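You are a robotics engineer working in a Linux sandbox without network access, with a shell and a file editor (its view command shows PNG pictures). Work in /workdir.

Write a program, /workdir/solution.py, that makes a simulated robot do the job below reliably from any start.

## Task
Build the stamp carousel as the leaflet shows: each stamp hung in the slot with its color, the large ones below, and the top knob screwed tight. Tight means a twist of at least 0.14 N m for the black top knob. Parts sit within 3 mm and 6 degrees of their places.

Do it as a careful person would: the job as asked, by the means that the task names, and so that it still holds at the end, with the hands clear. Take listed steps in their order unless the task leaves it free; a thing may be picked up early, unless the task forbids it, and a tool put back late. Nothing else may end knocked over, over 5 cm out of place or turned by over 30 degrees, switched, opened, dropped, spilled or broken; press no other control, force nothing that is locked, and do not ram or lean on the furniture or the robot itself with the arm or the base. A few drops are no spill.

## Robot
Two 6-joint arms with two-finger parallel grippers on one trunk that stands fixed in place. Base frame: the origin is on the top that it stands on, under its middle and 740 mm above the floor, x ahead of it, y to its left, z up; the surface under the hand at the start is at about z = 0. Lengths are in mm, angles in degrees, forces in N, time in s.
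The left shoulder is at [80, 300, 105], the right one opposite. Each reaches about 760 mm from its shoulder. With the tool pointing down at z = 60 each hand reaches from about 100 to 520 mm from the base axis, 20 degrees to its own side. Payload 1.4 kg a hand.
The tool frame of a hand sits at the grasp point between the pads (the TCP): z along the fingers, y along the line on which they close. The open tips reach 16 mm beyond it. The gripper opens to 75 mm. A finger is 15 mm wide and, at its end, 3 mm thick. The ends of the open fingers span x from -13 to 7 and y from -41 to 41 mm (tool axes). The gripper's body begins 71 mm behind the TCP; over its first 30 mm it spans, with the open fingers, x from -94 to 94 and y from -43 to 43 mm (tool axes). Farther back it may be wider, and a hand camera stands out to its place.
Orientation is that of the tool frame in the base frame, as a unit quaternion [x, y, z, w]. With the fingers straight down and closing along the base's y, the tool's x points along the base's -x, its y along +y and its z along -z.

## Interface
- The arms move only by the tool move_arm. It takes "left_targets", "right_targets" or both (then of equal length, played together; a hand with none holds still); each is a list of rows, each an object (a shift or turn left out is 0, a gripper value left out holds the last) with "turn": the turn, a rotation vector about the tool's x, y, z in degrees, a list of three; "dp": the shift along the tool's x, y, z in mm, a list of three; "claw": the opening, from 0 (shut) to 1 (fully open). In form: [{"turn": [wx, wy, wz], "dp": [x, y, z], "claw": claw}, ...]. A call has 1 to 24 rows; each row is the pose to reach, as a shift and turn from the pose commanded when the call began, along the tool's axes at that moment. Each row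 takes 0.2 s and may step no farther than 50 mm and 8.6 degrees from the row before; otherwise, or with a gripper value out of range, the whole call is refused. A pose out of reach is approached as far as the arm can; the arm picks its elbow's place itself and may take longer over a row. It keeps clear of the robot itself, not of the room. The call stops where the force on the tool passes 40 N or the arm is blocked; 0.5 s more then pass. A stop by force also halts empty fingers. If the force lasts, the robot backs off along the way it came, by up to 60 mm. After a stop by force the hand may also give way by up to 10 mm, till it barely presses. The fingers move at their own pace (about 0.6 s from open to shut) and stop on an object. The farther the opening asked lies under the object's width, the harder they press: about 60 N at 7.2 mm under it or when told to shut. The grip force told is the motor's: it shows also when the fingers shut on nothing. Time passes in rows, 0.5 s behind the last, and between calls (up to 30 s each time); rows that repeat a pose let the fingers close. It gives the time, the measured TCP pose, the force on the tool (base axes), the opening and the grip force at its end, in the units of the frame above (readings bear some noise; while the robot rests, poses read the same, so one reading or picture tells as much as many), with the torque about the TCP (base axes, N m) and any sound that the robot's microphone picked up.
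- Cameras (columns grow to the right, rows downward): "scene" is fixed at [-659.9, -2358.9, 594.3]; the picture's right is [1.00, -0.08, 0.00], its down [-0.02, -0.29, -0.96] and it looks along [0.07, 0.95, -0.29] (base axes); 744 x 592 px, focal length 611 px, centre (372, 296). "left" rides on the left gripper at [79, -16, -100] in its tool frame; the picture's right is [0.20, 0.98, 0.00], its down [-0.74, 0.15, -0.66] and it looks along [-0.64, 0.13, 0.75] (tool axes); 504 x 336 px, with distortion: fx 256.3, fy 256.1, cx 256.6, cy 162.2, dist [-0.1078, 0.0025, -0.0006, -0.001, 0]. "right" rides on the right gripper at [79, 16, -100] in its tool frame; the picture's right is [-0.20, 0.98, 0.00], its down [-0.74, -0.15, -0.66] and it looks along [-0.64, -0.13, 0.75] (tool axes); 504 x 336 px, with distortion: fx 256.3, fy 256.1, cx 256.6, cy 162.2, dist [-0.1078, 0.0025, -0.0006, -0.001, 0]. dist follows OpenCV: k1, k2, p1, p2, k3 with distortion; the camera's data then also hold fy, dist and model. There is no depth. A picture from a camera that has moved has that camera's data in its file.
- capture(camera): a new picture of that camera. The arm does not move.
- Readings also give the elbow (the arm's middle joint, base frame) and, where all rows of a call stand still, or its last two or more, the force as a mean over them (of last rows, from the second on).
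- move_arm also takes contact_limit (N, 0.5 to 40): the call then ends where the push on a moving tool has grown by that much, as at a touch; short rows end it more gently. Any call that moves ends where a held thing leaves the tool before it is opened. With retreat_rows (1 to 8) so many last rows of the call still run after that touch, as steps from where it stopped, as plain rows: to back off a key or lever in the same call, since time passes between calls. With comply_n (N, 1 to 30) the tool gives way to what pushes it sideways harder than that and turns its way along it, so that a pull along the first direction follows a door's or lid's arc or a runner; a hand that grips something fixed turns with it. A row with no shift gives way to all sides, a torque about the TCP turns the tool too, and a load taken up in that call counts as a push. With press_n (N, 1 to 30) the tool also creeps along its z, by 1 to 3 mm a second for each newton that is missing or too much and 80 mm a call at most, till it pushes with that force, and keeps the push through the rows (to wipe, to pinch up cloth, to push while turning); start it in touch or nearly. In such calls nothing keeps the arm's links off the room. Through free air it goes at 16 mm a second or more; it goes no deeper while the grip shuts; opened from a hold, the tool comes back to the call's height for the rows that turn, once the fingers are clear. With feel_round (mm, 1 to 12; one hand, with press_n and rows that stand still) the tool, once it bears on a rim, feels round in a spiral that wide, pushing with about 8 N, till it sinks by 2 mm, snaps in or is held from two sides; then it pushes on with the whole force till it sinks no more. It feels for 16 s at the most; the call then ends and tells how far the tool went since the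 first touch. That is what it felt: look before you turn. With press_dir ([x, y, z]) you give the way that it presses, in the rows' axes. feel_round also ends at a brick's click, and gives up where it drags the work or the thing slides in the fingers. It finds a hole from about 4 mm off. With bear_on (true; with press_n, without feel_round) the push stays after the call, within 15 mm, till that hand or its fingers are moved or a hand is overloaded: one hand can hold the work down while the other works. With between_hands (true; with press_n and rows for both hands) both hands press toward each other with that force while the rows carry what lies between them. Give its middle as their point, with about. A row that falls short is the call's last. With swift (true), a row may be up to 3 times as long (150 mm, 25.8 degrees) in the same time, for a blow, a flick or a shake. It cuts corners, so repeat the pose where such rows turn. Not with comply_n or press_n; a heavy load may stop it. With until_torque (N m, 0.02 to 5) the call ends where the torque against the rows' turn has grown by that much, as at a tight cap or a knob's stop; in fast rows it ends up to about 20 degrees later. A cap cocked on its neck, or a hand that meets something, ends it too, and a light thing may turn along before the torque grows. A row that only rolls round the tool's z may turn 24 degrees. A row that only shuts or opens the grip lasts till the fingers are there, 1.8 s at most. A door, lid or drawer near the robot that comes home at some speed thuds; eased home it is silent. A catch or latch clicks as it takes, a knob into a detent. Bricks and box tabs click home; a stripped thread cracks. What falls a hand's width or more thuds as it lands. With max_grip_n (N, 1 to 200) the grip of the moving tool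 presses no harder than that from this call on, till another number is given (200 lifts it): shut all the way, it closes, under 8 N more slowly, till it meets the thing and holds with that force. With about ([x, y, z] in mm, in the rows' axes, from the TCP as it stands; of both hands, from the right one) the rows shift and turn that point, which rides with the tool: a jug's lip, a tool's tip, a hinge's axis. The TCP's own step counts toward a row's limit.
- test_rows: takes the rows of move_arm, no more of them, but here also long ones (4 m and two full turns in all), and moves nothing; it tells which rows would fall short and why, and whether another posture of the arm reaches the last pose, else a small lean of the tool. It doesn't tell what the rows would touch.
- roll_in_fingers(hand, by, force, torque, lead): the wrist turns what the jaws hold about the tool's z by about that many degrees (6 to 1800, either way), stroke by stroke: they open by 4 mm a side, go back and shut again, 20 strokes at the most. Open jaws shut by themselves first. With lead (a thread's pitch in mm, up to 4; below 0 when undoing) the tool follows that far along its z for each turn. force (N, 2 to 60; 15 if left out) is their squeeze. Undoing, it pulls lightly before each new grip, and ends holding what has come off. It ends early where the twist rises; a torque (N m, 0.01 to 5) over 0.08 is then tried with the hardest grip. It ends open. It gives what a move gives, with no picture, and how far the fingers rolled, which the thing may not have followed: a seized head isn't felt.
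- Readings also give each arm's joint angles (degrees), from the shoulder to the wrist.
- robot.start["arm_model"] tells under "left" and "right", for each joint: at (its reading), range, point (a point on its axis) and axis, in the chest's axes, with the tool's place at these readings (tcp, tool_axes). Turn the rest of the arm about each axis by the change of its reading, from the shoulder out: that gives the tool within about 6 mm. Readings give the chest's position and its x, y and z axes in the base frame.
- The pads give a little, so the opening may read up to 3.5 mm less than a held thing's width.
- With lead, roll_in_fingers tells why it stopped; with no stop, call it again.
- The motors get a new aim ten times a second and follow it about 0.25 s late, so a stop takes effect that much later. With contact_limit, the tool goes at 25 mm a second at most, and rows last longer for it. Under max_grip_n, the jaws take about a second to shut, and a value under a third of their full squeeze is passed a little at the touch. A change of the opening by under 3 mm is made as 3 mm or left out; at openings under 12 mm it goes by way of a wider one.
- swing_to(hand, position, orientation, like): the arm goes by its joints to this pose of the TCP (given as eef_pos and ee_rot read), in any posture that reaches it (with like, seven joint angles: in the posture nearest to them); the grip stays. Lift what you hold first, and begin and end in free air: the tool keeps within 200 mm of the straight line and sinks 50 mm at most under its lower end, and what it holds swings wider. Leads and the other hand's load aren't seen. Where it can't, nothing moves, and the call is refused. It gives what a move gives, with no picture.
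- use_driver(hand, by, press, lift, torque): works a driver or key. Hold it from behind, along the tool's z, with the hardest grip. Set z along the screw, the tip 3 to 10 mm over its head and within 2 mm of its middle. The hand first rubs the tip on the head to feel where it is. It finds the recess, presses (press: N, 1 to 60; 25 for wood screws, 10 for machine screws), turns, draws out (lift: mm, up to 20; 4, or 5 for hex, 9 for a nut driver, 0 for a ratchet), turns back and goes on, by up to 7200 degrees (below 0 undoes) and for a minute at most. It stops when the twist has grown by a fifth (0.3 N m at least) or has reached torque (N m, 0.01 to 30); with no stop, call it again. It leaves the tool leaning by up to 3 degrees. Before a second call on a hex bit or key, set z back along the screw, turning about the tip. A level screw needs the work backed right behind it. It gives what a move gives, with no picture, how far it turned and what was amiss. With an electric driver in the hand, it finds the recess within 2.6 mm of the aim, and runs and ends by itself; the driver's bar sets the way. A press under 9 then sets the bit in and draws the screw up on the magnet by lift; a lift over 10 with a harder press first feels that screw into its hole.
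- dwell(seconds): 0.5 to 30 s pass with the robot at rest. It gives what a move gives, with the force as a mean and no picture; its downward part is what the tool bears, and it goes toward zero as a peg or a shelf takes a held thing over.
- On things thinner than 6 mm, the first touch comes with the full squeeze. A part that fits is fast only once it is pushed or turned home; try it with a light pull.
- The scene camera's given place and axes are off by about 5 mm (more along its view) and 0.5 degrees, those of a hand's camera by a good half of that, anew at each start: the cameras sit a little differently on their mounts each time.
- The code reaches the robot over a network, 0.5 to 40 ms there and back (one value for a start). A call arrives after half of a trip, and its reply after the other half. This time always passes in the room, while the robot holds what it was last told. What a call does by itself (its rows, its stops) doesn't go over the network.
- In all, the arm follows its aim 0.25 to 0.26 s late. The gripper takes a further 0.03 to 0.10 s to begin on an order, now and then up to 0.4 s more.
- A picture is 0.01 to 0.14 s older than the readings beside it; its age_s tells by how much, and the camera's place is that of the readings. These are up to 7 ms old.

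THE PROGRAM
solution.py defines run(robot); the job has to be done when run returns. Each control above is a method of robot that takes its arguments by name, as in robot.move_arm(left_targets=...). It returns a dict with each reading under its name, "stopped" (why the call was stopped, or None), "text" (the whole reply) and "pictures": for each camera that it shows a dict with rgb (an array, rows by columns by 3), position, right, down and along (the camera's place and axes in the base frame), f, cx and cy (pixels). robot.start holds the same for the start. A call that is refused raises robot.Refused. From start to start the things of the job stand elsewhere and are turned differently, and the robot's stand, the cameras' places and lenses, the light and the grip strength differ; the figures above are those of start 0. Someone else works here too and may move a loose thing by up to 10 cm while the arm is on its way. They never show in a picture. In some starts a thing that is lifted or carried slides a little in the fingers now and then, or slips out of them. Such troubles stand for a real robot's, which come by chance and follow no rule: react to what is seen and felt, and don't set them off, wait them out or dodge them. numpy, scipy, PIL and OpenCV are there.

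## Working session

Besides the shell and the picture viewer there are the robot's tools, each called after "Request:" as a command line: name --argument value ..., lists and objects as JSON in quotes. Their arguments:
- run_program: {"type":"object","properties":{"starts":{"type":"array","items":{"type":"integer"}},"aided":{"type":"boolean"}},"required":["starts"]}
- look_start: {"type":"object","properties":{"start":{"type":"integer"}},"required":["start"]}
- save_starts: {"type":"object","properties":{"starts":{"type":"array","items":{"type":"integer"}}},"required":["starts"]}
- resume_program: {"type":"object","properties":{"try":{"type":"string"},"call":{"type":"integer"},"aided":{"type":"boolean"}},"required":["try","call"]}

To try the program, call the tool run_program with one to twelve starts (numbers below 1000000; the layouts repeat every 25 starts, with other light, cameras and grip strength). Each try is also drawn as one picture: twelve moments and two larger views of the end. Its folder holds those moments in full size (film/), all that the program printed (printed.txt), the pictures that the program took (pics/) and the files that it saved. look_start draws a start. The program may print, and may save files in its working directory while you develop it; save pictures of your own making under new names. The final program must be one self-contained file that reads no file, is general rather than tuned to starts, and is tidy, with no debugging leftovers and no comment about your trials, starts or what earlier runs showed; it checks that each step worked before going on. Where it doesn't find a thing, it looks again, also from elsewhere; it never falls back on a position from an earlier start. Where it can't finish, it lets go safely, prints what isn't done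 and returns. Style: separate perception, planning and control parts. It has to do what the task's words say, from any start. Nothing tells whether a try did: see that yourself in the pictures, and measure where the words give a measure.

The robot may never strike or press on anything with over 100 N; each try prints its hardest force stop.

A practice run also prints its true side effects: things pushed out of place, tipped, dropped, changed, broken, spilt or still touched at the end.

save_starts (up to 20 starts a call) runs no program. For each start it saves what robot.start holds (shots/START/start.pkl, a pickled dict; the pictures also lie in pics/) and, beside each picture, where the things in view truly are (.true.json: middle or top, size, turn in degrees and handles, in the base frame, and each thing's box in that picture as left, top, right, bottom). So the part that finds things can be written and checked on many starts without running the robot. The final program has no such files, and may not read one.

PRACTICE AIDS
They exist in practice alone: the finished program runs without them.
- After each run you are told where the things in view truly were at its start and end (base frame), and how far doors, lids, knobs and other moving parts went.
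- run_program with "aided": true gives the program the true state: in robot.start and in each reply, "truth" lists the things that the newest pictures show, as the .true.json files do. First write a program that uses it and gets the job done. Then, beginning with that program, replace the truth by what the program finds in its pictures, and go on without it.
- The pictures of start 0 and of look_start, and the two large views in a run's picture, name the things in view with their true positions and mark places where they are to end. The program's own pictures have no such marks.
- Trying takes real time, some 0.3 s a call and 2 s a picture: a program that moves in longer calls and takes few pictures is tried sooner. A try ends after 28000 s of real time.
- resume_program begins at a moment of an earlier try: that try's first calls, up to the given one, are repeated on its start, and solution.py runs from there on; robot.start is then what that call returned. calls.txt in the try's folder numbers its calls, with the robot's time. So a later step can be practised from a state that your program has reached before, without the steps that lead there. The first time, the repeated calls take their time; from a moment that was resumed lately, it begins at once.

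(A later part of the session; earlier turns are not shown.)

```bash
cd /workdir; cat src/f_scene* src/g_space*
```

```text
# ======================================================================================
# Perception: what is known of the parts, kept up to date with every picture
# ======================================================================================

class Part:
    """A part of the kit. label is the evidence that a stamp's label is on its -y side."""

    def __init__(self, kind, place):
        self.kind, self.shape, self.place = kind, SHAPES[kind], place
        self.color, self.dots, self.label = None, None, 0.0
        self.fitted, self.tight, self.lost, self.abandoned = kind == "foot", False, False, False
        self.inspected = self.reseated = 0

    def __str__(self):
        return self.kind.replace(" ", f" {self.color} ") if self.color else self.kind

    @property
    def pose(self):
        return self.place.pose

    @property
    def centre(self):
        return apply(self.pose, [self.shape.middle * UP])[0]

    @property
    def hulls(self):
        pose = self.pose
        return [apply(pose, points) for points in self.shape.bulk]

    @property
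    def resting(self):
        return isinstance(self.place, Place) and not self.lost

    @property
    def lying(self):
        return self.resting and lean_of(self.pose) > 45

    def distance(self, points):
        """How far the points are beside the part, seen from above."""
        x, y, radius = column(np.concatenate(self.hulls))[:3]
        return np.linalg.norm(points[..., :2] - [x, y], axis=-1) - radius

    def note_label(self, evidence):
        """Adds evidence, and turns the stamp's frame round if the label is on the other side."""
        self.label += evidence
        if self.label < 0:
            self.label, half_turn = -self.label, standing(0, 0, 0, 180)
            if isinstance(self.place, Place):
                self.place.rest = self.place.rest @ half_turn
            else:
                self.place.offset = self.place.offset @ half_turn


class Scene:
    """The parts that were found. Its pose is that of the post, on which the carousel is built."""

    TABLE = (-30, 620)

    def __init__(self):
        self.map, self.parts = Map(), []

    def all_of(self, kind):
        return [part for part in self.parts if part.kind == kind]

    def one(self, kind):
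        return next(iter(self.all_of(kind)), None)

    def held_by(self, arm):
        return next((part for part in self.parts if getattr(part.place, "base", None) is arm), None)

    def missing(self):
        return [kind for kind, count in COUNTS.items() if len(self.all_of(kind)) < count]

    @property
    def pose(self):
        return standing(*self.one("foot").pose[:2, 3])

    def wheel_for(self, stamp):
        return next(self.one(wheel) for wheel in CARRIES if CARRIES[wheel] == stamp.kind)

    def seat_of(self, stamp, out=0.0, up=0.0):
        """The pose of a stamp in the slot of its color."""
        wheel = self.wheel_for(stamp)
        return wheel.pose @ slot_pose(wheel.kind, wheel.dots.index(stamp.color) * 360 / len(wheel.dots), out, up)

    def miss_of(self, stamp):
        """The twist from its seat to a stamp, taken at its head: x runs along the rim, y toward the post."""
        head = standing(0, 0, STAMPS[stamp.kind][3])
        return to_twist(inverse(self.seat_of(stamp) @ head) @ stamp.pose @ head)

    def settle(self, part):
        """Notes where a part that leaves the fingers will come to rest."""
        pose = part.pose
        on_post = inverse(self.pose) @ pose
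        if part.kind in SEATS and np.linalg.norm(on_post[:2, 3]) < 8 and pose[2, 3] < POST_TOP + 3:
            height = np.clip(pose[2, 3], SEATS["knob"], KNOB_START) if part.kind == "knob" else SEATS[part.kind]
            part.place = Attached(self, standing(0, 0, height, yaw_of(on_post)))
        elif part.kind in STAMPS and self.wheel_for(part).fitted and gap(self.seat_of(part), pose)[0] < 20:
            part.place = Attached(self.wheel_for(part), inverse(self.wheel_for(part).pose) @ self.seat_of(part))
        else:
            rest = min(rests_of(part.kind), key=lambda rest: np.linalg.norm(rest[2, :3] - pose[2, :3]))
            part.place, part.lost = Place(pose, rest), pose[2, 3] > rest[2, 3] + 5

    def unblocked(self, view, pose, middle, ignore=()):
        """The view without the parts that may hide one at this pose."""
        camera, hulls = view.pose, []
        reach = np.linalg.norm(pose[:2, 3] - camera[:2, 3])
        height = apply(pose, [middle * UP])[0, 2]
        for part in self.parts:
            if part not in ignore and not part.lost:
                nearer = np.linalg.norm(part.pose[:2, 3] - camera[:2, 3]) < reach - 5
                hulls += [hull for hull in part.hulls
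                          if hull[:, 2].min() > height - 1.5 or (nearer and hull[:, 2].max() > pose[2, 3] + 6)]
        return view.without([apply(inverse(camera), hull) for hull in hulls])

    def view_of(self, view, part):
        return self.unblocked(view, part.pose, part.shape.middle, [part])

    @staticmethod
    def best_views(views, point, count):
        merits = np.array([sight_quality(view, view.pose[None], point[None], 12)[0, 0]
                           / np.linalg.norm(view.pose[:3, 3] - point) for view in views])
        return [views[index] for index in np.argsort(-merits)[:count] if merits[index] > 3e-4]

    def sight(self, view, part, slack=3.0):
        """Fits a resting part near its place in one picture, and keeps a good fit for the map."""
        pose = inverse(view.pose) @ part.pose
        middle = apply(pose, [part.shape.middle * UP])[0]
        if not 30 < middle[2] < 700 or np.any(abs(view.project(middle) - view.centre) > 0.6 * view.size):
            return None
        view = self.view_of(view, part)
        wide = np.clip(slack * view.focal[0] / middle[2], 3, 10)
        fit = fit_shape(view, part.shape, pose, (slack, slack, 1.2, 0.6, 0.6, 5), (wide, 0.7 * wide, 3, 2, 1.5),
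                        pivot=inverse(part.place.rest))
        if fit.samples < 25:
            return None
        if fit.support > 0.66:
            self.map.sightings.append(Sighting(view, fit, part.place))
            if part.kind in STAMPS:
                part.note_label(label_evidence(view, part.kind, view.pose @ fit.pose, part.shape))
        return fit

    def find_wheels(self, views):
        """Wheels show their whole pose in one picture, so the arms are first calibrated on them."""
        grid = table_grid(self.TABLE, (-750, 1100), 5)
        for view, kind in itertools.product(views, WHEELS):
            fit = find_wheel(view, kind, grid)
            if fit and all(wheel.resting and wheel.dots is None for wheel in self.all_of(kind)):
                if not self.one(kind):
                    self.parts.append(Part(kind, Place(view.pose @ fit.pose)))
                wheel = self.one(kind)
                turn = yaw_of(wheel.pose) - yaw_of(view.pose @ fit.pose)
                pose = fit.pose @ standing(0, 0, 0, turn - wrap(turn, 360 / WHEELS[kind][1]))
                fit = fit_shape(view, wheel.shape, pose, (15, 15, 25, 4, 4, 6), (2, 1.5))
                self.map.sightings.append(Sighting(view, fit, wheel.place))
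        self.map.adjust((300, 100, 30, 10, 3, 3))

    def is_taken(self, point, ignore=None, room=6.0):
        return any(part.distance(point) < room for part in self.parts if part.resting and part is not ignore)

    def candidates(self, views, kind, grid, count, ignore=None, rest=np.eye(4)):
        """The likeliest places of such a part that no other part explains, with their scores."""
        middle = apply(rest, [SHAPES[kind].middle * UP])[0, 2]
        spots = blob_spots(views, grid, middle, 75 if kind == "foot" else 20)
        found = []
        for spot in itertools.islice((spot for spot in spots if not self.is_taken(spot, ignore)), count):
            best = [self.unblocked(view, standing(*spot), middle, [ignore])
                    for view in self.best_views(views, spot + middle * UP, 3)]
            if best:
                found.append((*trial(best, kind, spot, rest), kind))
        return found

    def discover(self, views, kinds, stretch, least):
        """Adds the missing parts of these kinds that can be found on this stretch of the table.
        Returns the other places at which one may be, the likeliest first."""
        views = [view for view in views if self.map.knows(view.model)]
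        grid = table_grid(self.TABLE, stretch, 3)
        count = 8 + sum(COUNTS[kind] - len(self.all_of(kind)) for kind in kinds)
        found = [one for kind in kinds if kind in self.missing() for one in self.candidates(views, kind, grid, count)]
        found, new = sorted(found, key=lambda one: -one[0]), []
        for score, place, kind in found:
            if score > least and kind in self.missing() and not self.is_taken(place.pose[:3, 3]):
                new.append(Part(kind, place))
                self.parts.append(new[-1])
        for view, part in itertools.product(views, new):
            self.sight(view, part, 4)
        self.map.adjust((10, 3))
        leads = [place.pose[:3, 3] for score, place, kind in found if kind in self.missing()]
        return [lead for lead in leads if not self.is_taken(lead)]

    def read_colors(self, views):
        """Names the colors of the stamps and dots that have none yet."""
        for kind in STAMPS:
            new = [stamp for stamp in self.all_of(kind) if not stamp.color]
            free = [name for name in PALETTES[kind] if all(stamp.color != name for stamp in self.all_of(kind))]
            colors = [median_color([handle_color(self.view_of(view, stamp), kind, stamp.pose)
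                                    for view in self.best_views(views, stamp.centre, 5)]) for stamp in new]
            for stamp, name in zip(new, name_colors(colors, free) if new else ()):
                stamp.color = name
        for wheel in (part for part in self.parts if part.kind in WHEELS and not part.dots):
            colors = np.array([dot_colors(self.view_of(view, wheel), wheel.kind, wheel.pose)
                               for view in self.best_views(views, wheel.centre, 7)])
            wheel.dots = name_colors([median_color(dot) for dot in np.swapaxes(colors, 0, 1)], PALETTES[wheel.kind])

    def review(self, view, skip=None):
        """Checks the resting parts against a new picture, and follows those that were moved."""
        fits = {part: self.sight(view, part) for part in self.parts if part.resting and part is not skip}
        self.map.adjust()
        for part, fit in fits.items():
            if fit and fit.support < 0.42 and fit.samples > 40 and (part.color or part.kind not in STAMPS):
                self.refind([view], part, 125, 0.7)

    @staticmethod
    def by_dots(view, wheel, pose):
        """The wheel's pose, turned by whole slots so that the dots' colors are in their places."""
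        slots = len(wheel.dots)
        distances = color_distances(dot_colors(view, wheel.kind, pose), wheel.dots)
        shift = np.argmin([np.trace(np.roll(distances, -shift, 0)) + 1.2 * (shift > 0) for shift in range(slots)])
        return pose @ standing(0, 0, 0, shift * 360 / slots)

    def refind(self, views, part, reach, least):
        """Looks for a part up to reach from where it was; tells whether it was found."""
        x, y = part.pose[:2, 3]
        if part.kind in WHEELS:
            grid = table_grid((x - reach - 110, x + reach + 110), (y - reach - 110, y + reach + 110), 5)
            fits = [(view, find_wheel(view, part.kind, grid)) for view in views]
            found = [(fit.support, Place(self.by_dots(view, part, view.pose @ fit.pose))) for view, fit in fits if fit]
        else:
            grid = table_grid((x - reach, x + reach), (y - reach, y + reach), 3)
            found = [one[:2] for rest in rests_of(part.kind)[::2]
                     for one in self.candidates(views, part.kind, grid, int(reach / 20), part, rest)]
        for score, place in sorted(found, key=lambda one: -one[0]):
            if part.color:
                color = median_color([handle_color(view, part.kind, place.pose) for view in views])
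                score *= color_distances([color], [part.color])[0, 0] < 0.3
            if score > least:
                part.place, part.lost, part.label = place, False, 0.0
                for view in views:
                    self.sight(view, part)
                self.map.adjust()
                return True
        return False

    def check_yaw(self, view, stamp):
        """Turns a standing stamp on the map if a close picture shows its block clearly better that way."""
        view, pose = self.view_of(view, stamp), inverse(view.pose) @ stamp.pose
        fits = [fit_shape(view, stamp.shape, pose @ turn, (4, 4, 1.2, 0.6, 0.6, 8), (8, 5, 3, 2, 1.5))
                for turn in standing(0, 0, 0, [0, 20, -20, 40, -40, 60, -60, 80, -80])]
        best = max(fits, key=lambda fit: fit.support)
        if best.support > max(0.66, fits[0].support + 0.03) and gap(fits[0].pose, best.pose)[1] > 5:
            stamp.place = Place(view.pose @ best.pose)
            stamp.label *= gap(pose, best.pose)[1] < 40

    def measure(self, view, part):
        """The pose of a resting part as this picture shows it, if it is near its place."""
        if part.kind in STAMPS and not part.lying:
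            self.check_yaw(view, part)
        rest, fit = part.place.rest, self.sight(view, part, 4)
        if not fit or fit.support < 0.55:
            return None
        level = view.pose @ fit.pose @ inverse(rest)
        return standing(*level[:3, 3], yaw_of(level)) @ part.place.rest

    def measure_held(self, view, part, shape=None):
        """Corrects how the part sits in the fingers; tells whether the picture shows it there.
        It can slide and pitch between the jaws, but hardly move across them."""
        shape, hold, back = shape or part.shape, part.place.offset, inverse(view.model.mount)
        tool = inverse(hold)
        pivot = standing(0, 0, (tool @ [0, 0, 7, 1])[2], heading(tool[:3, 1]) - 90)
        slips = [(0, 0), (8, 0), (-8, 0), (0, -5), (16, -2), (-16, -2)]
        starts = [hold @ pivot @ frame(rot(1, pitch), slide * UP) @ inverse(pivot) for pitch, slide in slips]
        plain = part.kind not in STAMPS or shows_block(view, shape, back @ hold)
        slack, enough = ((2, 0.8, 2, 1, 4, 4), 0.8) if plain else ((1.5, 0.8, 1.5, 0.5, 1, 0.1), 0.55)
        best = best_fit((fit_shape(view, shape, back @ start, slack, (9, 6, 4, 3, 2, 1.5), back @ hold, pivot)
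                         for start in starts), enough)
        if best.merit < 0.5:
            return False
        part.place.offset = inverse(back) @ best.pose
        if part.kind in STAMPS:
            part.note_label(label_evidence(view, part.kind, view.pose @ best.pose, shape))
        return True

    def measure_wheel(self, view, wheel):
        """Corrects the pose of a wheel on the post; tells whether the picture shows it there."""
        view, back = self.view_of(view, wheel), inverse(view.pose)
        level = self.pose @ standing(0, 0, SEATS[wheel.kind], yaw_of(wheel.pose))
        best = best_fit((fit_shape(view, wheel.shape, back @ level @ standing(0, 0, 0, turn), (2, 2, 1.5, 1, 1, 8),
                                   (8, 5, 3, 2, 1.5), back @ level) for turn in (0, 7, -7, 14, -14, 21, -21, 28)), 0.8)
        if best.merit < 0.62 or best.samples < 50:
            return False
        wheel.place.offset = inverse(self.pose) @ self.by_dots(view, wheel, view.pose @ best.pose)
        return True

    def measure_hung(self, view, stamp):
        """How far a stamp hangs from its seat, as a share of what is good enough, if the picture shows it."""
        wheel, seat = self.wheel_for(stamp), self.seat_of(stamp)
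        view = self.unblocked(view, seat, stamp.shape.middle, [stamp, wheel])
        shape, pose = hung_shape(wheel.kind), inverse(view.pose) @ seat
        slack = (1, 3, 0.4, 1, 1, 6 if shows_block(view, shape, pose) else 0.1)
        fit = fit_shape(view, shape, pose, slack, (8, 5, 3, 2, 1.5), pivot=standing(0, 0, shape.middle))
        if fit.support < 0.5:
            return None
        stamp.place = Attached(wheel, inverse(wheel.pose) @ view.pose @ fit.pose)
        miss = self.miss_of(stamp)
        if abs(miss[5]) < 5:
            stamp.place.offset = stamp.place.offset @ standing(0, 0, 0, -miss[5])
        return max(-miss[1] / 1.8, abs(miss[5]) / 5, 0.01)

    def measure_threaded(self, view, part):
        """Corrects the pose of a part on the post; tells whether the picture shows it at its place."""
        fit = fit_shape(self.view_of(view, part), part.shape, inverse(view.pose) @ part.pose, (1, 1, 4, 1, 1, 3),
                        (8, 5, 3, 2, 1.5))
        x, y, z = (inverse(self.pose) @ view.pose @ fit.pose)[:3, 3]
        seated = fit.support > 0.5 and -4.5 < z - SEATS[part.kind] < (12 if part.kind == "knob" else 4.5)
        if seated:
            part.place.offset = standing(x, y, z)
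        return seated


# ======================================================================================
# Planning: free space, routes and places to look from
# ======================================================================================

def balls(points, radius):
    return np.concatenate([points, np.broadcast_to(radius, points.shape[:-1])[..., None]], -1)


def hand_balls(hand, opening):
    """The fingers, gripper and camera as balls (x, y, z, radius) in the tool's frame."""
    pieces = [balls(box(np.linspace(-83, -3, 6), np.linspace(-40, 40, 6), [-73]), 12),
              balls(box((-69, -44, -19), (-26, 0, 26), [-102]), 27),
              balls(np.array([[22, 0, -116], [42, -5, -116], [62, -10, -116]]) * [1, SIDES[hand], 1], 14),
              balls(np.array([[87, -17 * SIDES[hand], -110]]), 27)]
    for z in (14.5, 9, 2, -7, -18, -31, -45, -54):
        back, radius = np.interp(z, FINGER[:, 0], FINGER[:, 1]), np.interp(z, FINGER[:, 0], FINGER[:, 2]) / 2
        x = np.linspace(back + radius, FINGER_EDGE - radius, int((FINGER_EDGE - back) / (6 + radius)) + 1)
        pieces.append(balls(box(x, np.array([-1, 1]) * (opening / 2 + radius), [z]), radius))
    return np.concatenate(pieces)


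def arm_balls(points):
    """Balls along the arm from the middle of the upper arm to the wrist."""
    shares = np.array([[3, 3, 0, 0], [1.5, 4.5, 0, 0], [0, 6, 0, 0], [0, 5, 1, 0], [0, 4, 2, 0], [0, 3, 3, 0],
                       [0, 2, 4, 0], [0, 1, 5, 0], [0, 0, 6, 0], [0, 0, 3, 3], [0, 0, 0, 6]]) / 6
    return balls(shares @ points, 46)


def own_room(joints, spheres):
    """The room between the hand and its own arm's base and upper arm."""
    points, tools = links(joints)
    centres = apply(tools, spheres[:, :3])
    room = []
    for start, end, radius in ((np.zeros(3), SHOULDER * UP, 61), (points[:, None, 0], points[:, None, 1], 19)):
        share = np.clip(np.sum((centres - start) * (end - start), -1) / np.sum((end - start) ** 2, -1), 0, 1)
        room.append(np.linalg.norm(centres - start - share[..., None] * (end - start), axis=-1) - spheres[:, 3] - radius)
    return np.min(room, (0, 2))


@dataclass
class Bench:
    """The bounds of the work: its sides, the leaflets that lean back from a line in front and end
    on the left, and the edge beyond which other work lies flat on the table to the right."""
    sides: tuple
    front: float = 540.0
    leaflets_end: float = np.inf
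    other_work: float = -np.inf

    def room(self, x, y, z):
        ahead = np.maximum(0.88 * (self.front + 0.5 * z - x), y - self.leaflets_end)
        beside = np.minimum(y - self.sides[0], self.sides[1] - y)
        return np.minimum(np.minimum(ahead, beside), np.maximum(y - self.other_work, z - 32))


class Space:
    """What an arm has to keep clear of: upright columns, the bench's bounds and a floor."""

    FAR, TIP_GRACE = 30.0, 11.0

    def __init__(self, model, columns, bench, floor=0.0):
        self.model, self.bench, self.floor = model, bench, floor
        self.columns = np.array(columns, np.float32)

    def around(self, spheres):
        """The clearance, up to FAR, of each set of balls in a stack."""
        x, y, z, radius = np.moveaxis(spheres.astype(np.float32), -1, 0)
        free = np.minimum((self.bench.room(x, y, z) - radius).min(-1), self.FAR)
        low = np.stack([(axis - radius).min(-1) for axis in (x, y, z)], -1)[:, None] - self.FAR
        high = np.stack([(axis + radius).max(-1) for axis in (x, y, z)], -1)[:, None] + self.FAR
        cx, cy, size, bottom, top = self.columns.T
        close = np.all((low < np.c_[cx + size, cy + size, top]) & (high > np.c_[cx - size, cy - size, bottom]), -1)
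        for index in np.flatnonzero(close.any(0)):
            near = close[:, index]
            beside = np.hypot(x[near] - cx[index], y[near] - cy[index]) - size[index]
            beyond = np.maximum(bottom[index] - z[near], z[near] - top[index])
            distance = np.hypot(np.maximum(beside, 0), np.maximum(beyond, 0))
            distance += np.minimum(np.maximum(beside, beyond), 0) - radius[near]
            free[near] = np.minimum(free[near], distance.min(-1))
        return free

    def rooms(self, joints, opening, load=None):
        """For each setting of the joints: the room around the arm and the points that it carries,
        and their height. The fingertips count as higher than they are, as they have to reach down."""
        free, height = np.full((2, len(joints)), -99.0)
        local = hand_balls(self.model.hand, opening)
        valid = np.flatnonzero(joint_room(joints) > 0.5)
        for some in np.split(valid, np.arange(500, len(valid), 500)) if len(valid) else ():
            points, tools = self.model.links(joints[some])
            hand = balls(apply(tools, local[:, :3]), local[:, 3])
            height[some] = np.min(hand[..., 2] - local[:, 3] + self.TIP_GRACE * (local[:, 2] > -10), -1)
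            free[some] = np.min([self.around(hand), self.around(arm_balls(points)), own_room(joints[some], local)], 0)
            if load is not None:
                carried = apply(tools, load)
                height[some] = np.minimum(height[some], carried[..., 2].min(-1))
                free[some] = np.minimum(free[some], self.around(balls(carried, 0)))
        return free, height

    def clearance(self, joints, opening):
        free, height = self.rooms(joints, opening)
        return np.minimum(free, height - self.floor)

    def costs(self, tools, opening):
        """For each sequence of tool poses: how awkward it is, and infinity where it is not possible."""
        joints = self.model.joints(tools)
        room = joint_ease(joints).min(-1)
        free = np.zeros(room.shape)
        free[room > 3] = self.clearance(joints[room > 3].reshape(-1, 6), opening).reshape(-1, tools.shape[-3]).min(1)
        costs = 2 * np.clip(1 - room / 15, 0, 1) ** 2 + 4 * np.clip(1 - free / 14, 0, 1) ** 2
        costs += np.sum((abs(joints[..., 4:]).max(-2) / [80, 160]) ** 2, -1)
        return np.where(free > 3, costs, np.inf)


def joint_ease(joints):
    """The joints' room to their limits, where a stretched elbow counts as a limit too."""
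    return np.minimum(joint_room(joints), np.nan_to_num(0.6 * (joints[..., 2] - FOREARM_BEND - 5), nan=-90))


def joint_line(start, goal):
    return np.linspace(start, goal, int(abs(goal - start) @ JOINT_LEVERS / 22) + 2)


def find_route(space, start, goal, opening, load=None, margin=22.0):
    """A clear path of the joints, or None. Trees grow from both ends, mostly upward, until they meet."""
    tightest, lowest = space.rooms(np.array([start, goal]), opening, load)
    places = links(np.array([start, goal]))[1][:, :3, 3]

    def farthest(a, b):
        """How far the line from a to b is clear. Near the ends, room and height need only grow."""
        line = joint_line(a, b)[1:]
        away = np.linalg.norm(links(line)[1][:, None, :3, 3] - places, axis=2)
        free, height = space.rooms(line, opening, load)
        clear = ((free >= np.minimum(margin, (tightest - 1.5 + 0.15 * away).min(1)))
                 & (height >= np.minimum(space.floor + margin, (lowest - 3 + 0.2 * away).min(1))))
        return b if clear.all() else line[clear.argmin() - 2] if clear.argmin() > 1 else None

    def grow(branches, target):
        branch = min(branches, key=lambda branch: np.linalg.norm((branch[-1] - target) * JOINT_LEVERS))
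        tip = farthest(branch[-1], target)
        if tip is not None:
            branches.append(branch + [tip])
        return tip

    def shortened(stops):
        stops = [a + (b - a) * share for a, b in zip(stops, stops[1:]) for share in (0, 0.33, 0.67)] + [goal]
        path, at = [start], 0
        while at < len(stops) - 1:
            at = next((to for to in range(len(stops) - 1, at, -1) if farthest(stops[at], stops[to]) is stops[to]), at + 1)
            path.extend(joint_line(path[-1], stops[at])[1:])
        return np.array(path[1:])

    chance, trees = np.random.default_rng(0), ([[start]], [[goal]])
    if farthest(start, goal) is goal:
        return joint_line(start, goal)[1:]
    for attempt in range(200):
        side = attempt % 2
        target = trees[side][chance.integers(len(trees[side]))][-1] + chance.uniform(8, 40) * chance.normal(
            [0, -0.7, -0.2, -0.3, 0, 0], [0.6, 0.6, 0.7, 0.6, 0.3, 0.4])
        tip = grow(trees[side], np.clip(target, JOINT_LOW + 4, JOINT_HIGH - 4))
        if tip is not None and grow(trees[1 - side], tip) is tip:
            return shortened(trees[0][-1] + trees[1][-1][-2::-1])
    return None


def high_lookouts():
    """Settings of the joints that hold the hand above the tallest thing of the kit."""
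    raised = solve_joints(np.array([tool_pose((reach, 0, 265), 0, tilt)
                                    for reach, tilt in ((230, 29), (310, 29), (390, 33), (470, 47))]))
    turns = [(swivel, 0, 0, 0, sway, roll) for swivel in range(-90, 91, 15) for sway in (-25, 0, 25)
             for roll in (-110, -60, 0, 60, 110)]
    return (raised[:, None] + np.array(turns)).reshape(-1, 6)


def choose_lookouts(space, view, points, need, most):
    """Lookouts that together show each point as often as is needed, and the need that is left."""
    settings = high_lookouts()
    settings = settings[space.clearance(settings, SHUT) > 22]
    quality = sight_quality(view, space.model.camera(settings), points)
    chosen = []
    while len(chosen) < most and len(settings):
        gains = np.minimum(quality, need).sum(1)
        best = gains.argmax()
        if gains[best] < 0.015 * len(points):
            break
        chosen.append(settings[best])
        need = np.maximum(need - quality[best], 0)
        quality[abs(settings - settings[best]).max(1) < 28] = 0
    return sorted(chosen, key=lambda joints: (joints[5], joints[0])), need
```

```bash
cd /workdir; cat src/h_plan*
```

```text
# ======================================================================================
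# Planning: which hand takes which part, how, and where it takes it
# ======================================================================================

class Trouble(Exception):
    """A step did not work; the caller may try again."""


@dataclass
class Grip:
    """How a kind of part is held. The point pad of the tool meets its axis at that height, or higher
    if the fingertips would come under floor. Then its width, the squeeze (N) and its weight (kg)."""
    pad: tuple
    height: float
    floor: float
    width: float
    force: float
    weight: float

    @property
    def opening(self):
        return self.width + 21

    @property
    def narrow_opening(self):
        return self.width + 13

    @property
    def grasps(self):
        """The tool in the part's frame, for each of the headings and tilts."""
        tools = tool_pose(np.zeros(3), HEADINGS[:, None], TILTS) @ frame(position=np.negative(self.pad))
        lowest = apply(tools, finger_hulls(0)[0])[..., 2].min(-1)
        return shifted(tools, np.maximum(self.height, self.floor + 1.5 - lowest)[..., None] * UP)


GRIPS = {"large stamp": Grip((1, 0, 9), 55, 44.6, 21.6, 20, 0.015),
         "small stamp": Grip((1, 0, 9), 49, 38.6, 17.6, 20, 0.01),
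         "long sleeve": Grip((0, 0, 6), 54, 0, 20.5, 25, 0.015),
         "short sleeve": Grip((0, 0, 6), 32, 0, 20.5, 25, 0.01),
         "large wheel": Grip((0, 0, 7), 22, PLATE_TOP, 22, 40, 0.07),
         "small wheel": Grip((0, 0, 7), 22, PLATE_TOP, 22, 40, 0.05),
         "collar": Grip((3, 0, 13), 5, 0, 25.2, 25, 0.037),
         "knob": Grip((0, 0, 1), 21, 0, 28.3, 40, 0.02)}
HEADINGS = np.arange(0, 360, 10.0)
TILTS = np.array([-45, -30, -15, 0, 12, 25, 33, 40, 46, 52, 60.0])
SIDE_TILTS = np.array([-42, -38, -34, -30, -15, 0, 15, 28, 33, 38, 42.0])
HANDY_TILTS = np.where((TILTS >= 0) & (TILTS < 45), ((TILTS - 25) / 18) ** 2, np.inf)
# Straight ways up from the table: their slant, their rise and their cost.
WAYS = ((0, 74, 0), (-0.6, 74, 0.6), (0.6, 74, 0.6), (-1.3, 74, 1.3), (0.6, 32, 2), (-0.6, 32, 2), (1.8, 24, 2.5))
ROUTE_FLOOR, POST_HOVER, SLOT_HOVER, SLOT_MOUTH, TURN_STEP = 64.0, POST_TOP + 14, (56, 40), 37.0, 15
CAROUSEL_RADIUS, NEIGHBOURHOOD = 96.0, 140.0
FINISHED = [turned("", (88, 40), (88, 107)).points, turned("", (71, 120), (71, 182)).points]


def side_grasps(kind, rest):
    """The tool in the frame of a part that lies on its side: its middle is between the fingertips."""
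    middle = apply(rest, [SHAPES[kind].middle * UP])[0]
    return inverse(rest) @ tool_pose(middle, [[0], [180]], SIDE_TILTS).reshape(-1, 4, 4) @ frame(position=(-1, 0, -11))


def spun(grasps, rest=np.eye(4)):
    """A row of these grasps for each heading to which a part that rests in this way may be turned."""
    return inverse(rest) @ standing(0, 0, 0, HEADINGS[:, None]) @ rest @ grasps


def first_row(costs):
    return np.where(HEADINGS[:, None] == 0, costs, np.inf)


def lifted(tools, slant, rise):
    """The tools risen, and moved along the gap between their jaws by slant for each mm of that."""
    along = unit(np.cross(tools[..., :3, 1], UP))
    return shifted(tools, np.asarray(rise)[..., None] * (UP + slant * along))


def neck_play(wheel):
    """How far a stamp is raised in its slot for the plate to be in the middle of its neck."""
    return (STAMPS[CARRIES[wheel]][3] - 21 - PLATE_TOP) / 2


def parked(hand):
    return np.array([20.0 * SIDES[hand], -38, 100, 80, 0, 0])


@dataclass
class Step:
    """One thing to do with a part: to "take" it, to bring it to the "table", the "post" or its "slot",
    or to "turn" the wheel by it. pose is where it is or is to go, way one of WAYS."""
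    cost: float
    action: str = ""
    hand: str = ""
    part: Part = None
    grasp: np.ndarray = None
    pose: np.ndarray = None
    way: int = 0
    angle: float = 0.0


def cheapest(steps):
    return min(steps, key=lambda step: step.cost, default=Step(np.inf))


def least(costs):
    return np.unravel_index(np.argmin(costs), costs.shape)


@dataclass
class Hold:
    """The ways in which a hand can take a part; or how it holds it, turned to each heading."""
    hand: str
    part: Part
    grasps: np.ndarray
    costs: np.ndarray
    ways: np.ndarray = None

    def step(self, later, action, **where):
        """The first step of the best way, given what each grasp will cost later on."""
        index = least(self.costs + later)
        cost = (self.costs + later)[index]
        if self.ways is None:
            return Step(cost, action, self.hand, self.part, self.grasps[0, 0], **where)
        return Step(cost, "take", self.hand, self.part, self.grasps[index], self.part.pose, self.ways[index])


class Planner:
    """Chooses steps by their costs, which grow as a pose gets cramped or awkward."""

    SWITCH, TURN, RELAY = 0.4, 1.5, 4.5

    def __init__(self, scene, arms):
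        self.scene, self.arms = scene, arms
        self.first_spread = [arm.pose[1, 3] for arm in arms.values()]
        self.shunned, self.last, self.wanted = [], (None, None), None

    @property
    def hands(self):
        return [hand for hand, arm in self.arms.items() if self.scene.map.knows(arm.model)]

    @property
    def bench(self):
        if not self.scene.one("foot"):
            spread = self.first_spread + [part.pose[1, 3] for part in self.scene.parts]
            return Bench((min(spread) - 140, max(spread) + 140))
        x, y = self.scene.pose[:2, 3]
        return Bench((y - 900, y + 635), x + 210, y + 265, y - 378)

    def space(self, hand, ignore=(), more=(), floor=0.0, other_joints=None):
        """The room of a hand among the parts, the robot's own pieces and more hulls."""
        other = next(arm for arm in self.arms.values() if arm.hand != hand)
        points, tool = other.model.links(parked(other.hand) if other_joints is None else other_joints)
        body = np.vstack([arm_balls(points), balls(apply(tool, [[-44, 0, -90], [-10, 0, -20], [87, 0, -110]]), 60)])
        columns = [(x, y, radius, z - radius, z + radius) for x, y, z, radius in body]
        columns += [(*arm.model.base[:2, 3], 42, 0, 140) for arm in self.arms.values()] + [(-50, 0, 60, 0, 1500)]
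        hulls = [hull for part in self.scene.parts if part not in ignore and not part.lost for hull in part.hulls]
        return Space(self.arms[hand].model, columns + [column(hull) for hull in [*hulls, *more]], self.bench, floor)

    def shun(self):
        """Makes the pose that a hand last went to costly, so that the next try is a different one."""
        self.shunned.append(self.last)

    def penalties(self, hand, tools):
        added = np.zeros(tools.shape[:-2])
        for pose in (pose for which, pose in self.shunned if which == hand):
            near = np.linalg.norm(tools[..., :2, 3] - pose[:2, 3], axis=-1) < 70
            added += 1.5 * near * (np.sum(tools[..., :3, :3] * pose[:3, :3], (-1, -2)) > 1 + 2 * np.cos(22 * RAD))
        return added

    def table_costs(self, hand, part, pose, grasps, built=False, without=None):
        """The cost of each grasp for taking a part at this pose or leaving it there, and the number
        of its way up. With built, the carousel counts as finished."""
        space = self.space(hand, [part, without], [apply(self.scene.pose, hull) for hull in FINISHED] * built)
        opening, tools = GRIPS[part.kind].opening, pose @ grasps
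        level = abs(tools[..., 2, 1]) < 0.15
        below = np.full(level.shape, np.inf)
        below[level] = space.costs(tools[level][:, None], opening)
        load = apply(pose, part.shape.cloud)
        room = min(8, space.around(balls(load[None], 0))[0] - 1)
        costs, ways = np.full(below.shape, np.inf), np.zeros(below.shape, int)
        for number, (slant, rise, extra) in enumerate(WAYS):
            open_ = costs > below + extra + 0.3
            start = tools[open_][:, None]
            poses = lifted(start, slant, rise * np.array([0.3, 0.65, 1]))
            cost = np.maximum(below[open_], space.costs(poses, opening)) + extra
            carried = load + (poses - start)[..., None, :3, 3]
            cost[space.around(balls(carried.reshape(len(cost), 3 * len(load), 3), 0)) < room] = np.inf
            ways[open_] = np.where(cost < costs[open_], number, ways[open_])
            costs[open_] = np.minimum(cost, costs[open_])
        return costs + self.penalties(hand, tools) + 4 * np.maximum(tools[..., 2, 0], 0) ** 2, ways

    def post_costs(self, hand, part, grasps):
        """The cost of each grasp for putting a part on the post, and the height at which to let go."""
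        seat = SEATS[part.kind]
        heights = np.linspace(POST_HOVER, seat, int((POST_HOVER - seat) / 14) + 2)
        tools = (self.scene.pose @ standing(0, 0, heights))[:, None, None] @ grasps
        costs = np.maximum.accumulate(self.space(hand, [part]).costs(tools[..., None, :, :], GRIPS[part.kind].opening))
        costs += np.where((heights < POST_TOP - 40) | (heights == seat), (heights - seat) / 9, np.inf)[:, None, None]
        lowest, costs = heights[costs.argmin(0)], costs.min(0) + self.penalties(hand, tools[0])
        if part.kind == "knob":
            costs = np.max([np.roll(costs, shift, 0) for shift in range(7)], 0)
        return costs, lowest

    def slot_costs(self, hand, wheel, angle, grasps):
        """The cost of each grasp for hanging a stamp in the slot that points to this heading,
        and whether the stamp itself has room to come in there."""
        kind, slots = wheel.kind, len(wheel.dots)
        shape, turned = SHAPES[CARRIES[kind]], self.scene.pose @ standing(0, 0, SEATS[kind], angle)
        hulls = [apply(turned @ slot_pose(kind, slot * 360 / slots), hull)
                 for slot in (-2, -1, 1, 2) for hull in shape.bulk[::3]]
        hulls += [apply(turned, wheel.shape.bulk[0]), apply(turned, wheel.shape.bulk[1] - 13 * UP)]
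        own = [part for part in self.scene.all_of(CARRIES[kind]) if not part.resting]
        space = self.space(hand, [wheel, *own], hulls)
        way = turned @ slot_pose(kind, 0, *np.transpose([SLOT_HOVER, (SLOT_MOUTH, neck_play(kind)), (0, 0), (0, 28)]))
        tools = way @ grasps[..., None, :, :]
        costs = space.costs(tools, GRIPS[CARRIES[kind]].narrow_opening) + self.penalties(hand, tools[..., 2, :, :])
        costs += self.sight_costs(tools[..., 2, :, :] @ space.model.mount, apply(way[2], [shape.middle * UP])[0])
        passage = np.concatenate([way[:2], turned @ slot_pose(kind, 0, np.array([24, 12]), neck_play(kind))])
        return costs, self.space(hand, [wheel, *own]).around(balls(apply(passage, shape.cloud), 0)).min() > 7

    def sight_costs(self, cameras, head):
        """How badly each camera pose shows a hanging stamp: too flat, too steep, or from behind the post."""
        rays, post = unit(cameras[..., :3, 3] - head), self.scene.pose[:3, 3] - head
        slope = ((np.arcsin(rays[..., 2]) / RAD - 33) / 16) ** 2
        return np.where(slope < 4, slope, np.inf) + 4 * np.clip(1 - abs(wrap(heading(rays) - heading(post))) / 40, 0, 1)

    def holds(self, parts):
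        """The one way in which a part is held now, or else the ways to take any of these."""
        for hand, arm in self.arms.items():
            part = self.scene.held_by(arm)
            if part:
                return [Hold(hand, part, spun(inverse(part.place.offset)), first_row(0))]
        return self.takes(parts)

    def takes(self, parts, **changes):
        holds = []
        for hand, part in itertools.product(self.hands, parts):
            grasps = side_grasps(part.kind, part.place.rest) if part.lying else GRIPS[part.kind].grasps
            costs, ways = self.table_costs(hand, part, part.pose, grasps, **changes)
            if part.lying:
                grasps, costs, ways = spun(grasps), first_row(costs), ways[None]
            holds.append(Hold(hand, part, grasps, costs + self.SWITCH * (hand != self.last[0]), ways))
        return [hold for hold in holds if hold.costs.min() < np.inf]

    def free_spots(self, part, hands, lying=False):
        """Places on the table, well apart, where these hands could leave and take the part."""
        post = self.scene.pose[:2, 3]
        spots = table_grid((140, 470), (post[1] - 370, post[1] + 540), 15).reshape(-1, 3)
        areas = [(post, CAROUSEL_RADIUS + 25)] + [(arm.model.base[:2, 3], 90) for arm in self.arms.values()]
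        rooms = [np.linalg.norm(spots[:, :2] - centre, axis=1) - radius for centre, radius in areas]
        rooms += [other.distance(spots) - NEIGHBOURHOOD * (other is self.wanted)
                  for other in self.scene.parts if other is not part and other.resting]
        room = np.minimum(np.min(rooms, 0), self.bench.room(*spots.T)) - (55 if lying else part.shape.radius)
        merit = np.where(room > 12, np.minimum(room, 55), -np.inf)
        for hand in hands:
            merit -= 0.2 * np.maximum(abs(np.linalg.norm(spots - self.arms[hand].model.base[:3, 3], axis=1) - 330), 70)
        chosen = []
        while len(chosen) < 7 and merit.max() > -np.inf:
            chosen.append(spots[merit.argmax()])
            merit[np.linalg.norm(spots - chosen[-1], axis=1) < 60] = -np.inf
        return chosen

    def relay(self, hold, later, rest=np.eye(4)):
        """The best way by a place on the table; later has, for each hand, the cost of each grasp from there."""
        part, lying, steps = hold.part, lean_of(rest) > 45, []
        grasps = spun(side_grasps(part.kind, rest), rest) if lying else GRIPS[part.kind].grasps
        for taker in (hand for hand in later if later[hand].min() < np.inf):
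            for spot in self.free_spots(part, {hold.hand, taker}, lying):
                leaving, ways = self.table_costs(hold.hand, part, standing(*spot) @ rest, spun(hold.grasps[0], rest))
                taking = self.table_costs(taker, part, standing(*spot) @ rest, grasps, built=True)[0]
                for shift, yaw in enumerate(HEADINGS):
                    onward = (np.roll(taking, -shift, 0) + later[taker]).min() + self.RELAY
                    steps.append(hold.step(np.roll(leaving, -shift, 0) + onward, "table",
                                           pose=standing(*spot, yaw) @ rest, way=ways[shift, 0]))
        return cheapest(steps)

    def lay_down(self, hold):
        """The best way by a place where a part lies so that it can be taken again and stood up."""
        part, steps = hold.part, []
        for rest in [part.place.rest] if part.lying else rests_of(part.kind)[2:]:
            grasps, later = spun(side_grasps(part.kind, rest)), {}
            for hand in self.hands:
                costs = [self.table_costs(hand, part, standing(*spot), grasps)[0] for spot in self.free_spots(part, [hand])]
                later[hand] = first_row(self.RELAY + np.min(costs + [np.full(grasps.shape[:2], np.inf)], (0, 1)))
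            steps.append(self.relay(hold, later, rest))
        return cheapest(steps)

    def in_the_way(self, part):
        """Whether the carousel would touch a part, or make it too hard to take."""
        distance = part.distance(self.scene.pose[:3, 3])
        return distance < CAROUSEL_RADIUS or (distance < 2 * CAROUSEL_RADIUS and all(
            hold.costs.min() > 2.7 for hold in self.takes([part], built=True)))

    def clear_away(self, parts):
        """The next step toward standing one of the parts where it is out of the carousel's way."""
        nearest = min(self.hands, key=lambda hand: gap(self.arms[hand].model.base, self.scene.pose)[0])
        later = {hand: HANDY_TILTS + 2.0 * (hand != nearest) for hand in self.hands}
        holds = self.holds(parts)
        steps = [self.relay(hold, later) for hold in holds]
        if cheapest(steps).cost > 2 * self.RELAY + 1:
            steps += [self.lay_down(hold) for hold in holds if hold.part.lying or hold.ways is None]
        return cheapest(steps)

    def make_way(self, part):
        """The first step toward moving a neighbour that keeps the hands from a part."""
        self.wanted = part
        near = [other for other in self.scene.parts if other.resting and not other.fitted and other is not part
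                and part.distance(other.centre) < NEIGHBOURHOOD]
        near.sort(key=lambda other: (not self.takes([part], without=other), part.distance(other.centre)))
        return next((step for other in near if (step := self.clear_away([other])).cost < np.inf), Step(np.inf))

    def thread(self, parts):
        """The next step toward putting the one part in this list on the post."""
        part, holds, steps = parts[0], self.holds(parts), []
        for hold in holds:
            costs, heights = self.post_costs(hold.hand, part, hold.grasps)
            best = least(costs)
            steps.append(hold.step(costs.min(0), "post", pose=standing(0, 0, heights[best], HEADINGS[best[0]])))
        if cheapest(steps).cost > self.RELAY + 1:
            later = {hand: self.post_costs(hand, part, GRIPS[part.kind].grasps)[0].min(0) for hand in self.hands}
            steps += [self.relay(hold, later) for hold in holds]
        return cheapest(steps)

    def hang(self, stamps):
        """The next step toward hanging one of these stamps: with the wheel as it stands, after
        turning the wheel, or after standing the stamp elsewhere."""
        wheel, holds = self.scene.wheel_for(stamps[0]), self.holds(stamps)
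        usual, count = GRIPS[stamps[0].kind].grasps, 360 // TURN_STEP

        @functools.cache
        def table(hand, notch):
            costs, room = self.slot_costs(hand, wheel, yaw_of(wheel.pose) + notch * TURN_STEP, usual)
            return costs, 0 if room else np.inf

        def hanging(hand, stamp, shift):
            return sum(table(hand, (self.notch(wheel, stamp) + shift) % count))

        if holds and holds[0].ways is None:
            hold = holds[0]
            angle = yaw_of(wheel.pose) + self.notch(wheel, hold.part) * TURN_STEP
            costs, room = self.slot_costs(hold.hand, wheel, angle, hold.grasps)
            steps = [hold.step(costs, "slot")] * int(room)
        else:
            steps = [hold.step(hanging(hold.hand, hold.part, 0), "slot") for hold in holds]
        if cheapest(steps).cost < self.TURN + 1.5:
            return cheapest(steps)
        turns = self.turns(wheel, lambda hand, notch: table(hand, notch % count)[0])
        for hold, (shift, turn) in itertools.product(holds, turns.items()):
            if shift and hold.ways is not None:
                steps.append(replace(turn, cost=turn.cost + (hold.costs + hanging(hold.hand, hold.part, shift)).min()))
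        if cheapest(steps).cost > self.RELAY + 2:
            for hold in holds:
                steps.append(self.relay(hold, {hand: np.min([turn.cost + hanging(hand, hold.part, shift)
                                                             for shift, turn in turns.items()], 0)
                                               for hand in self.hands}))
                if steps[-1].cost < self.RELAY + 4:
                    break
        return cheapest(steps)

    @staticmethod
    def notch(wheel, stamp):
        """The angle of a stamp's slot on the wheel, in steps of turning."""
        return wheel.dots.index(stamp.color) * 360 // len(wheel.dots) // TURN_STEP

    def turns(self, wheel, table):
        """For each number of notches that the wheel can be turned by its stamps: the first step, at the whole cost."""
        count, grasps = 360 // TURN_STEP, GRIPS[CARRIES[wheel.kind]].grasps
        hung = [stamp for stamp in self.scene.all_of(CARRIES[wheel.kind]) if stamp.fitted]
        best, queue = {0: Step(0.0)}, [0]
        while queue:
            shift = queue.pop(0)
            for hand, stamp, sense in itertools.product(self.hands, hung, (-1, 1)):
                start = self.notch(wheel, stamp) + shift
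                costs = table(hand, start)
                for notches in range(sense, 9 * sense, sense):
                    costs = np.maximum(costs, table(hand, start + notches))
                    cost, end = best[shift].cost + self.TURN + 0.5 * costs.min(), (shift + notches) % count
                    if cost < best.get(end, Step(np.inf)).cost - 0.01:
                        best[end] = replace(best[shift], cost=cost) if shift else Step(
                            cost, "turn", hand, stamp, grasps[least(costs)], angle=notches * TURN_STEP)
                        queue.append(end)
        return best

    def reseat(self, stamp):
        """The best way to take hold of a stamp where it hangs."""
        wheel = self.scene.wheel_for(stamp)
        angle, grasps = yaw_of(wheel.pose) + self.notch(wheel, stamp) * TURN_STEP, GRIPS[stamp.kind].grasps
        tables = {hand: self.slot_costs(hand, wheel, angle, grasps)[0] for hand in self.hands}
        return cheapest(Step(costs.min(), "turn", hand, stamp, grasps[least(costs)]) for hand, costs in tables.items())

    def stroke(self, knob):
        """The best way to turn the knob: the grasp in the post's frame at which a stroke starts, and its angle."""
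        grasps, steps = GRIPS["knob"].grasps, []
        for hand in self.hands:
            tools = self.scene.pose @ standing(0, 0, [SEATS["knob"], POST_HOVER + 12])[None, None] @ grasps[:, :, None]
            costs = self.space(hand, [knob]).costs(tools, GRIPS["knob"].narrow_opening)
            costs += self.penalties(hand, tools[:, :, 0]) + ((TILTS - 36) / 15) ** 2
            for width in range(4, 12):
                worst = np.max([np.roll(costs, shift, 0) for shift in range(width + 1)], 0)
                steps.append(Step(worst.min() - 0.3 * width, "turn", hand, knob, grasps[least(worst)], angle=-10 * width))
        return cheapest(steps)

    def close_look(self, point, facing=None):
        """A hand and the pose of its tool for a close look at the point, if possible along the direction facing."""
        best = (np.inf, None, None)
        tools = tool_pose(point, HEADINGS[::2, None, None], np.array([0, 15, 30, 45])[:, None])
        tools = (tools @ standing(0, 0, -np.array([100.0, 150, 210]))).reshape(-1, 4, 4)
        for hand in self.hands:
            model = self.arms[hand].model
            joints, rays = model.joints(tools), unit((tools @ model.mount)[:, :3, 3] - point)
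            free = self.space(hand, floor=ROUTE_FLOOR).clearance(joints, SHUT)
            costs = np.where((free > 18) & (joint_ease(joints) > 6), self.penalties(hand, tools), np.inf)
            costs += abs(np.linalg.norm(tools[:, :3, 3] - point, axis=1) - 150) / 100 + self.SWITCH * (hand != self.last[0])
            costs += 3 * (abs(rays[:, 2] - 0.8) if facing is None else abs(abs(rays @ facing) - 0.8))
            costs += np.nan_to_num(abs(joints[:, 4:]) / 160).sum(1)
            best = min(best, (costs.min(), hand, tools[costs.argmin()]), key=lambda option: option[0])
        if best[0] == np.inf:
            raise Trouble("no hand can look there")
        return best[1:]

    def route(self, arm, goal):
        """A clear path of the joints for an arm with what it holds, or None."""
        other = next(other for other in self.arms.values() if other is not arm)
        part = self.scene.held_by(arm)
        floor = ROUTE_FLOOR if self.scene.one("foot") else POST_TOP + 7
        space = self.space(arm.hand, [part], floor=floor, other_joints=other.joints)
        load = apply(part.place.offset, part.shape.cloud) if part else None
        routes = (find_route(space, arm.joints, goal, arm.opening, load, margin) for margin in (22, 12))
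        return next((route for route in routes if route is not None), None)
```

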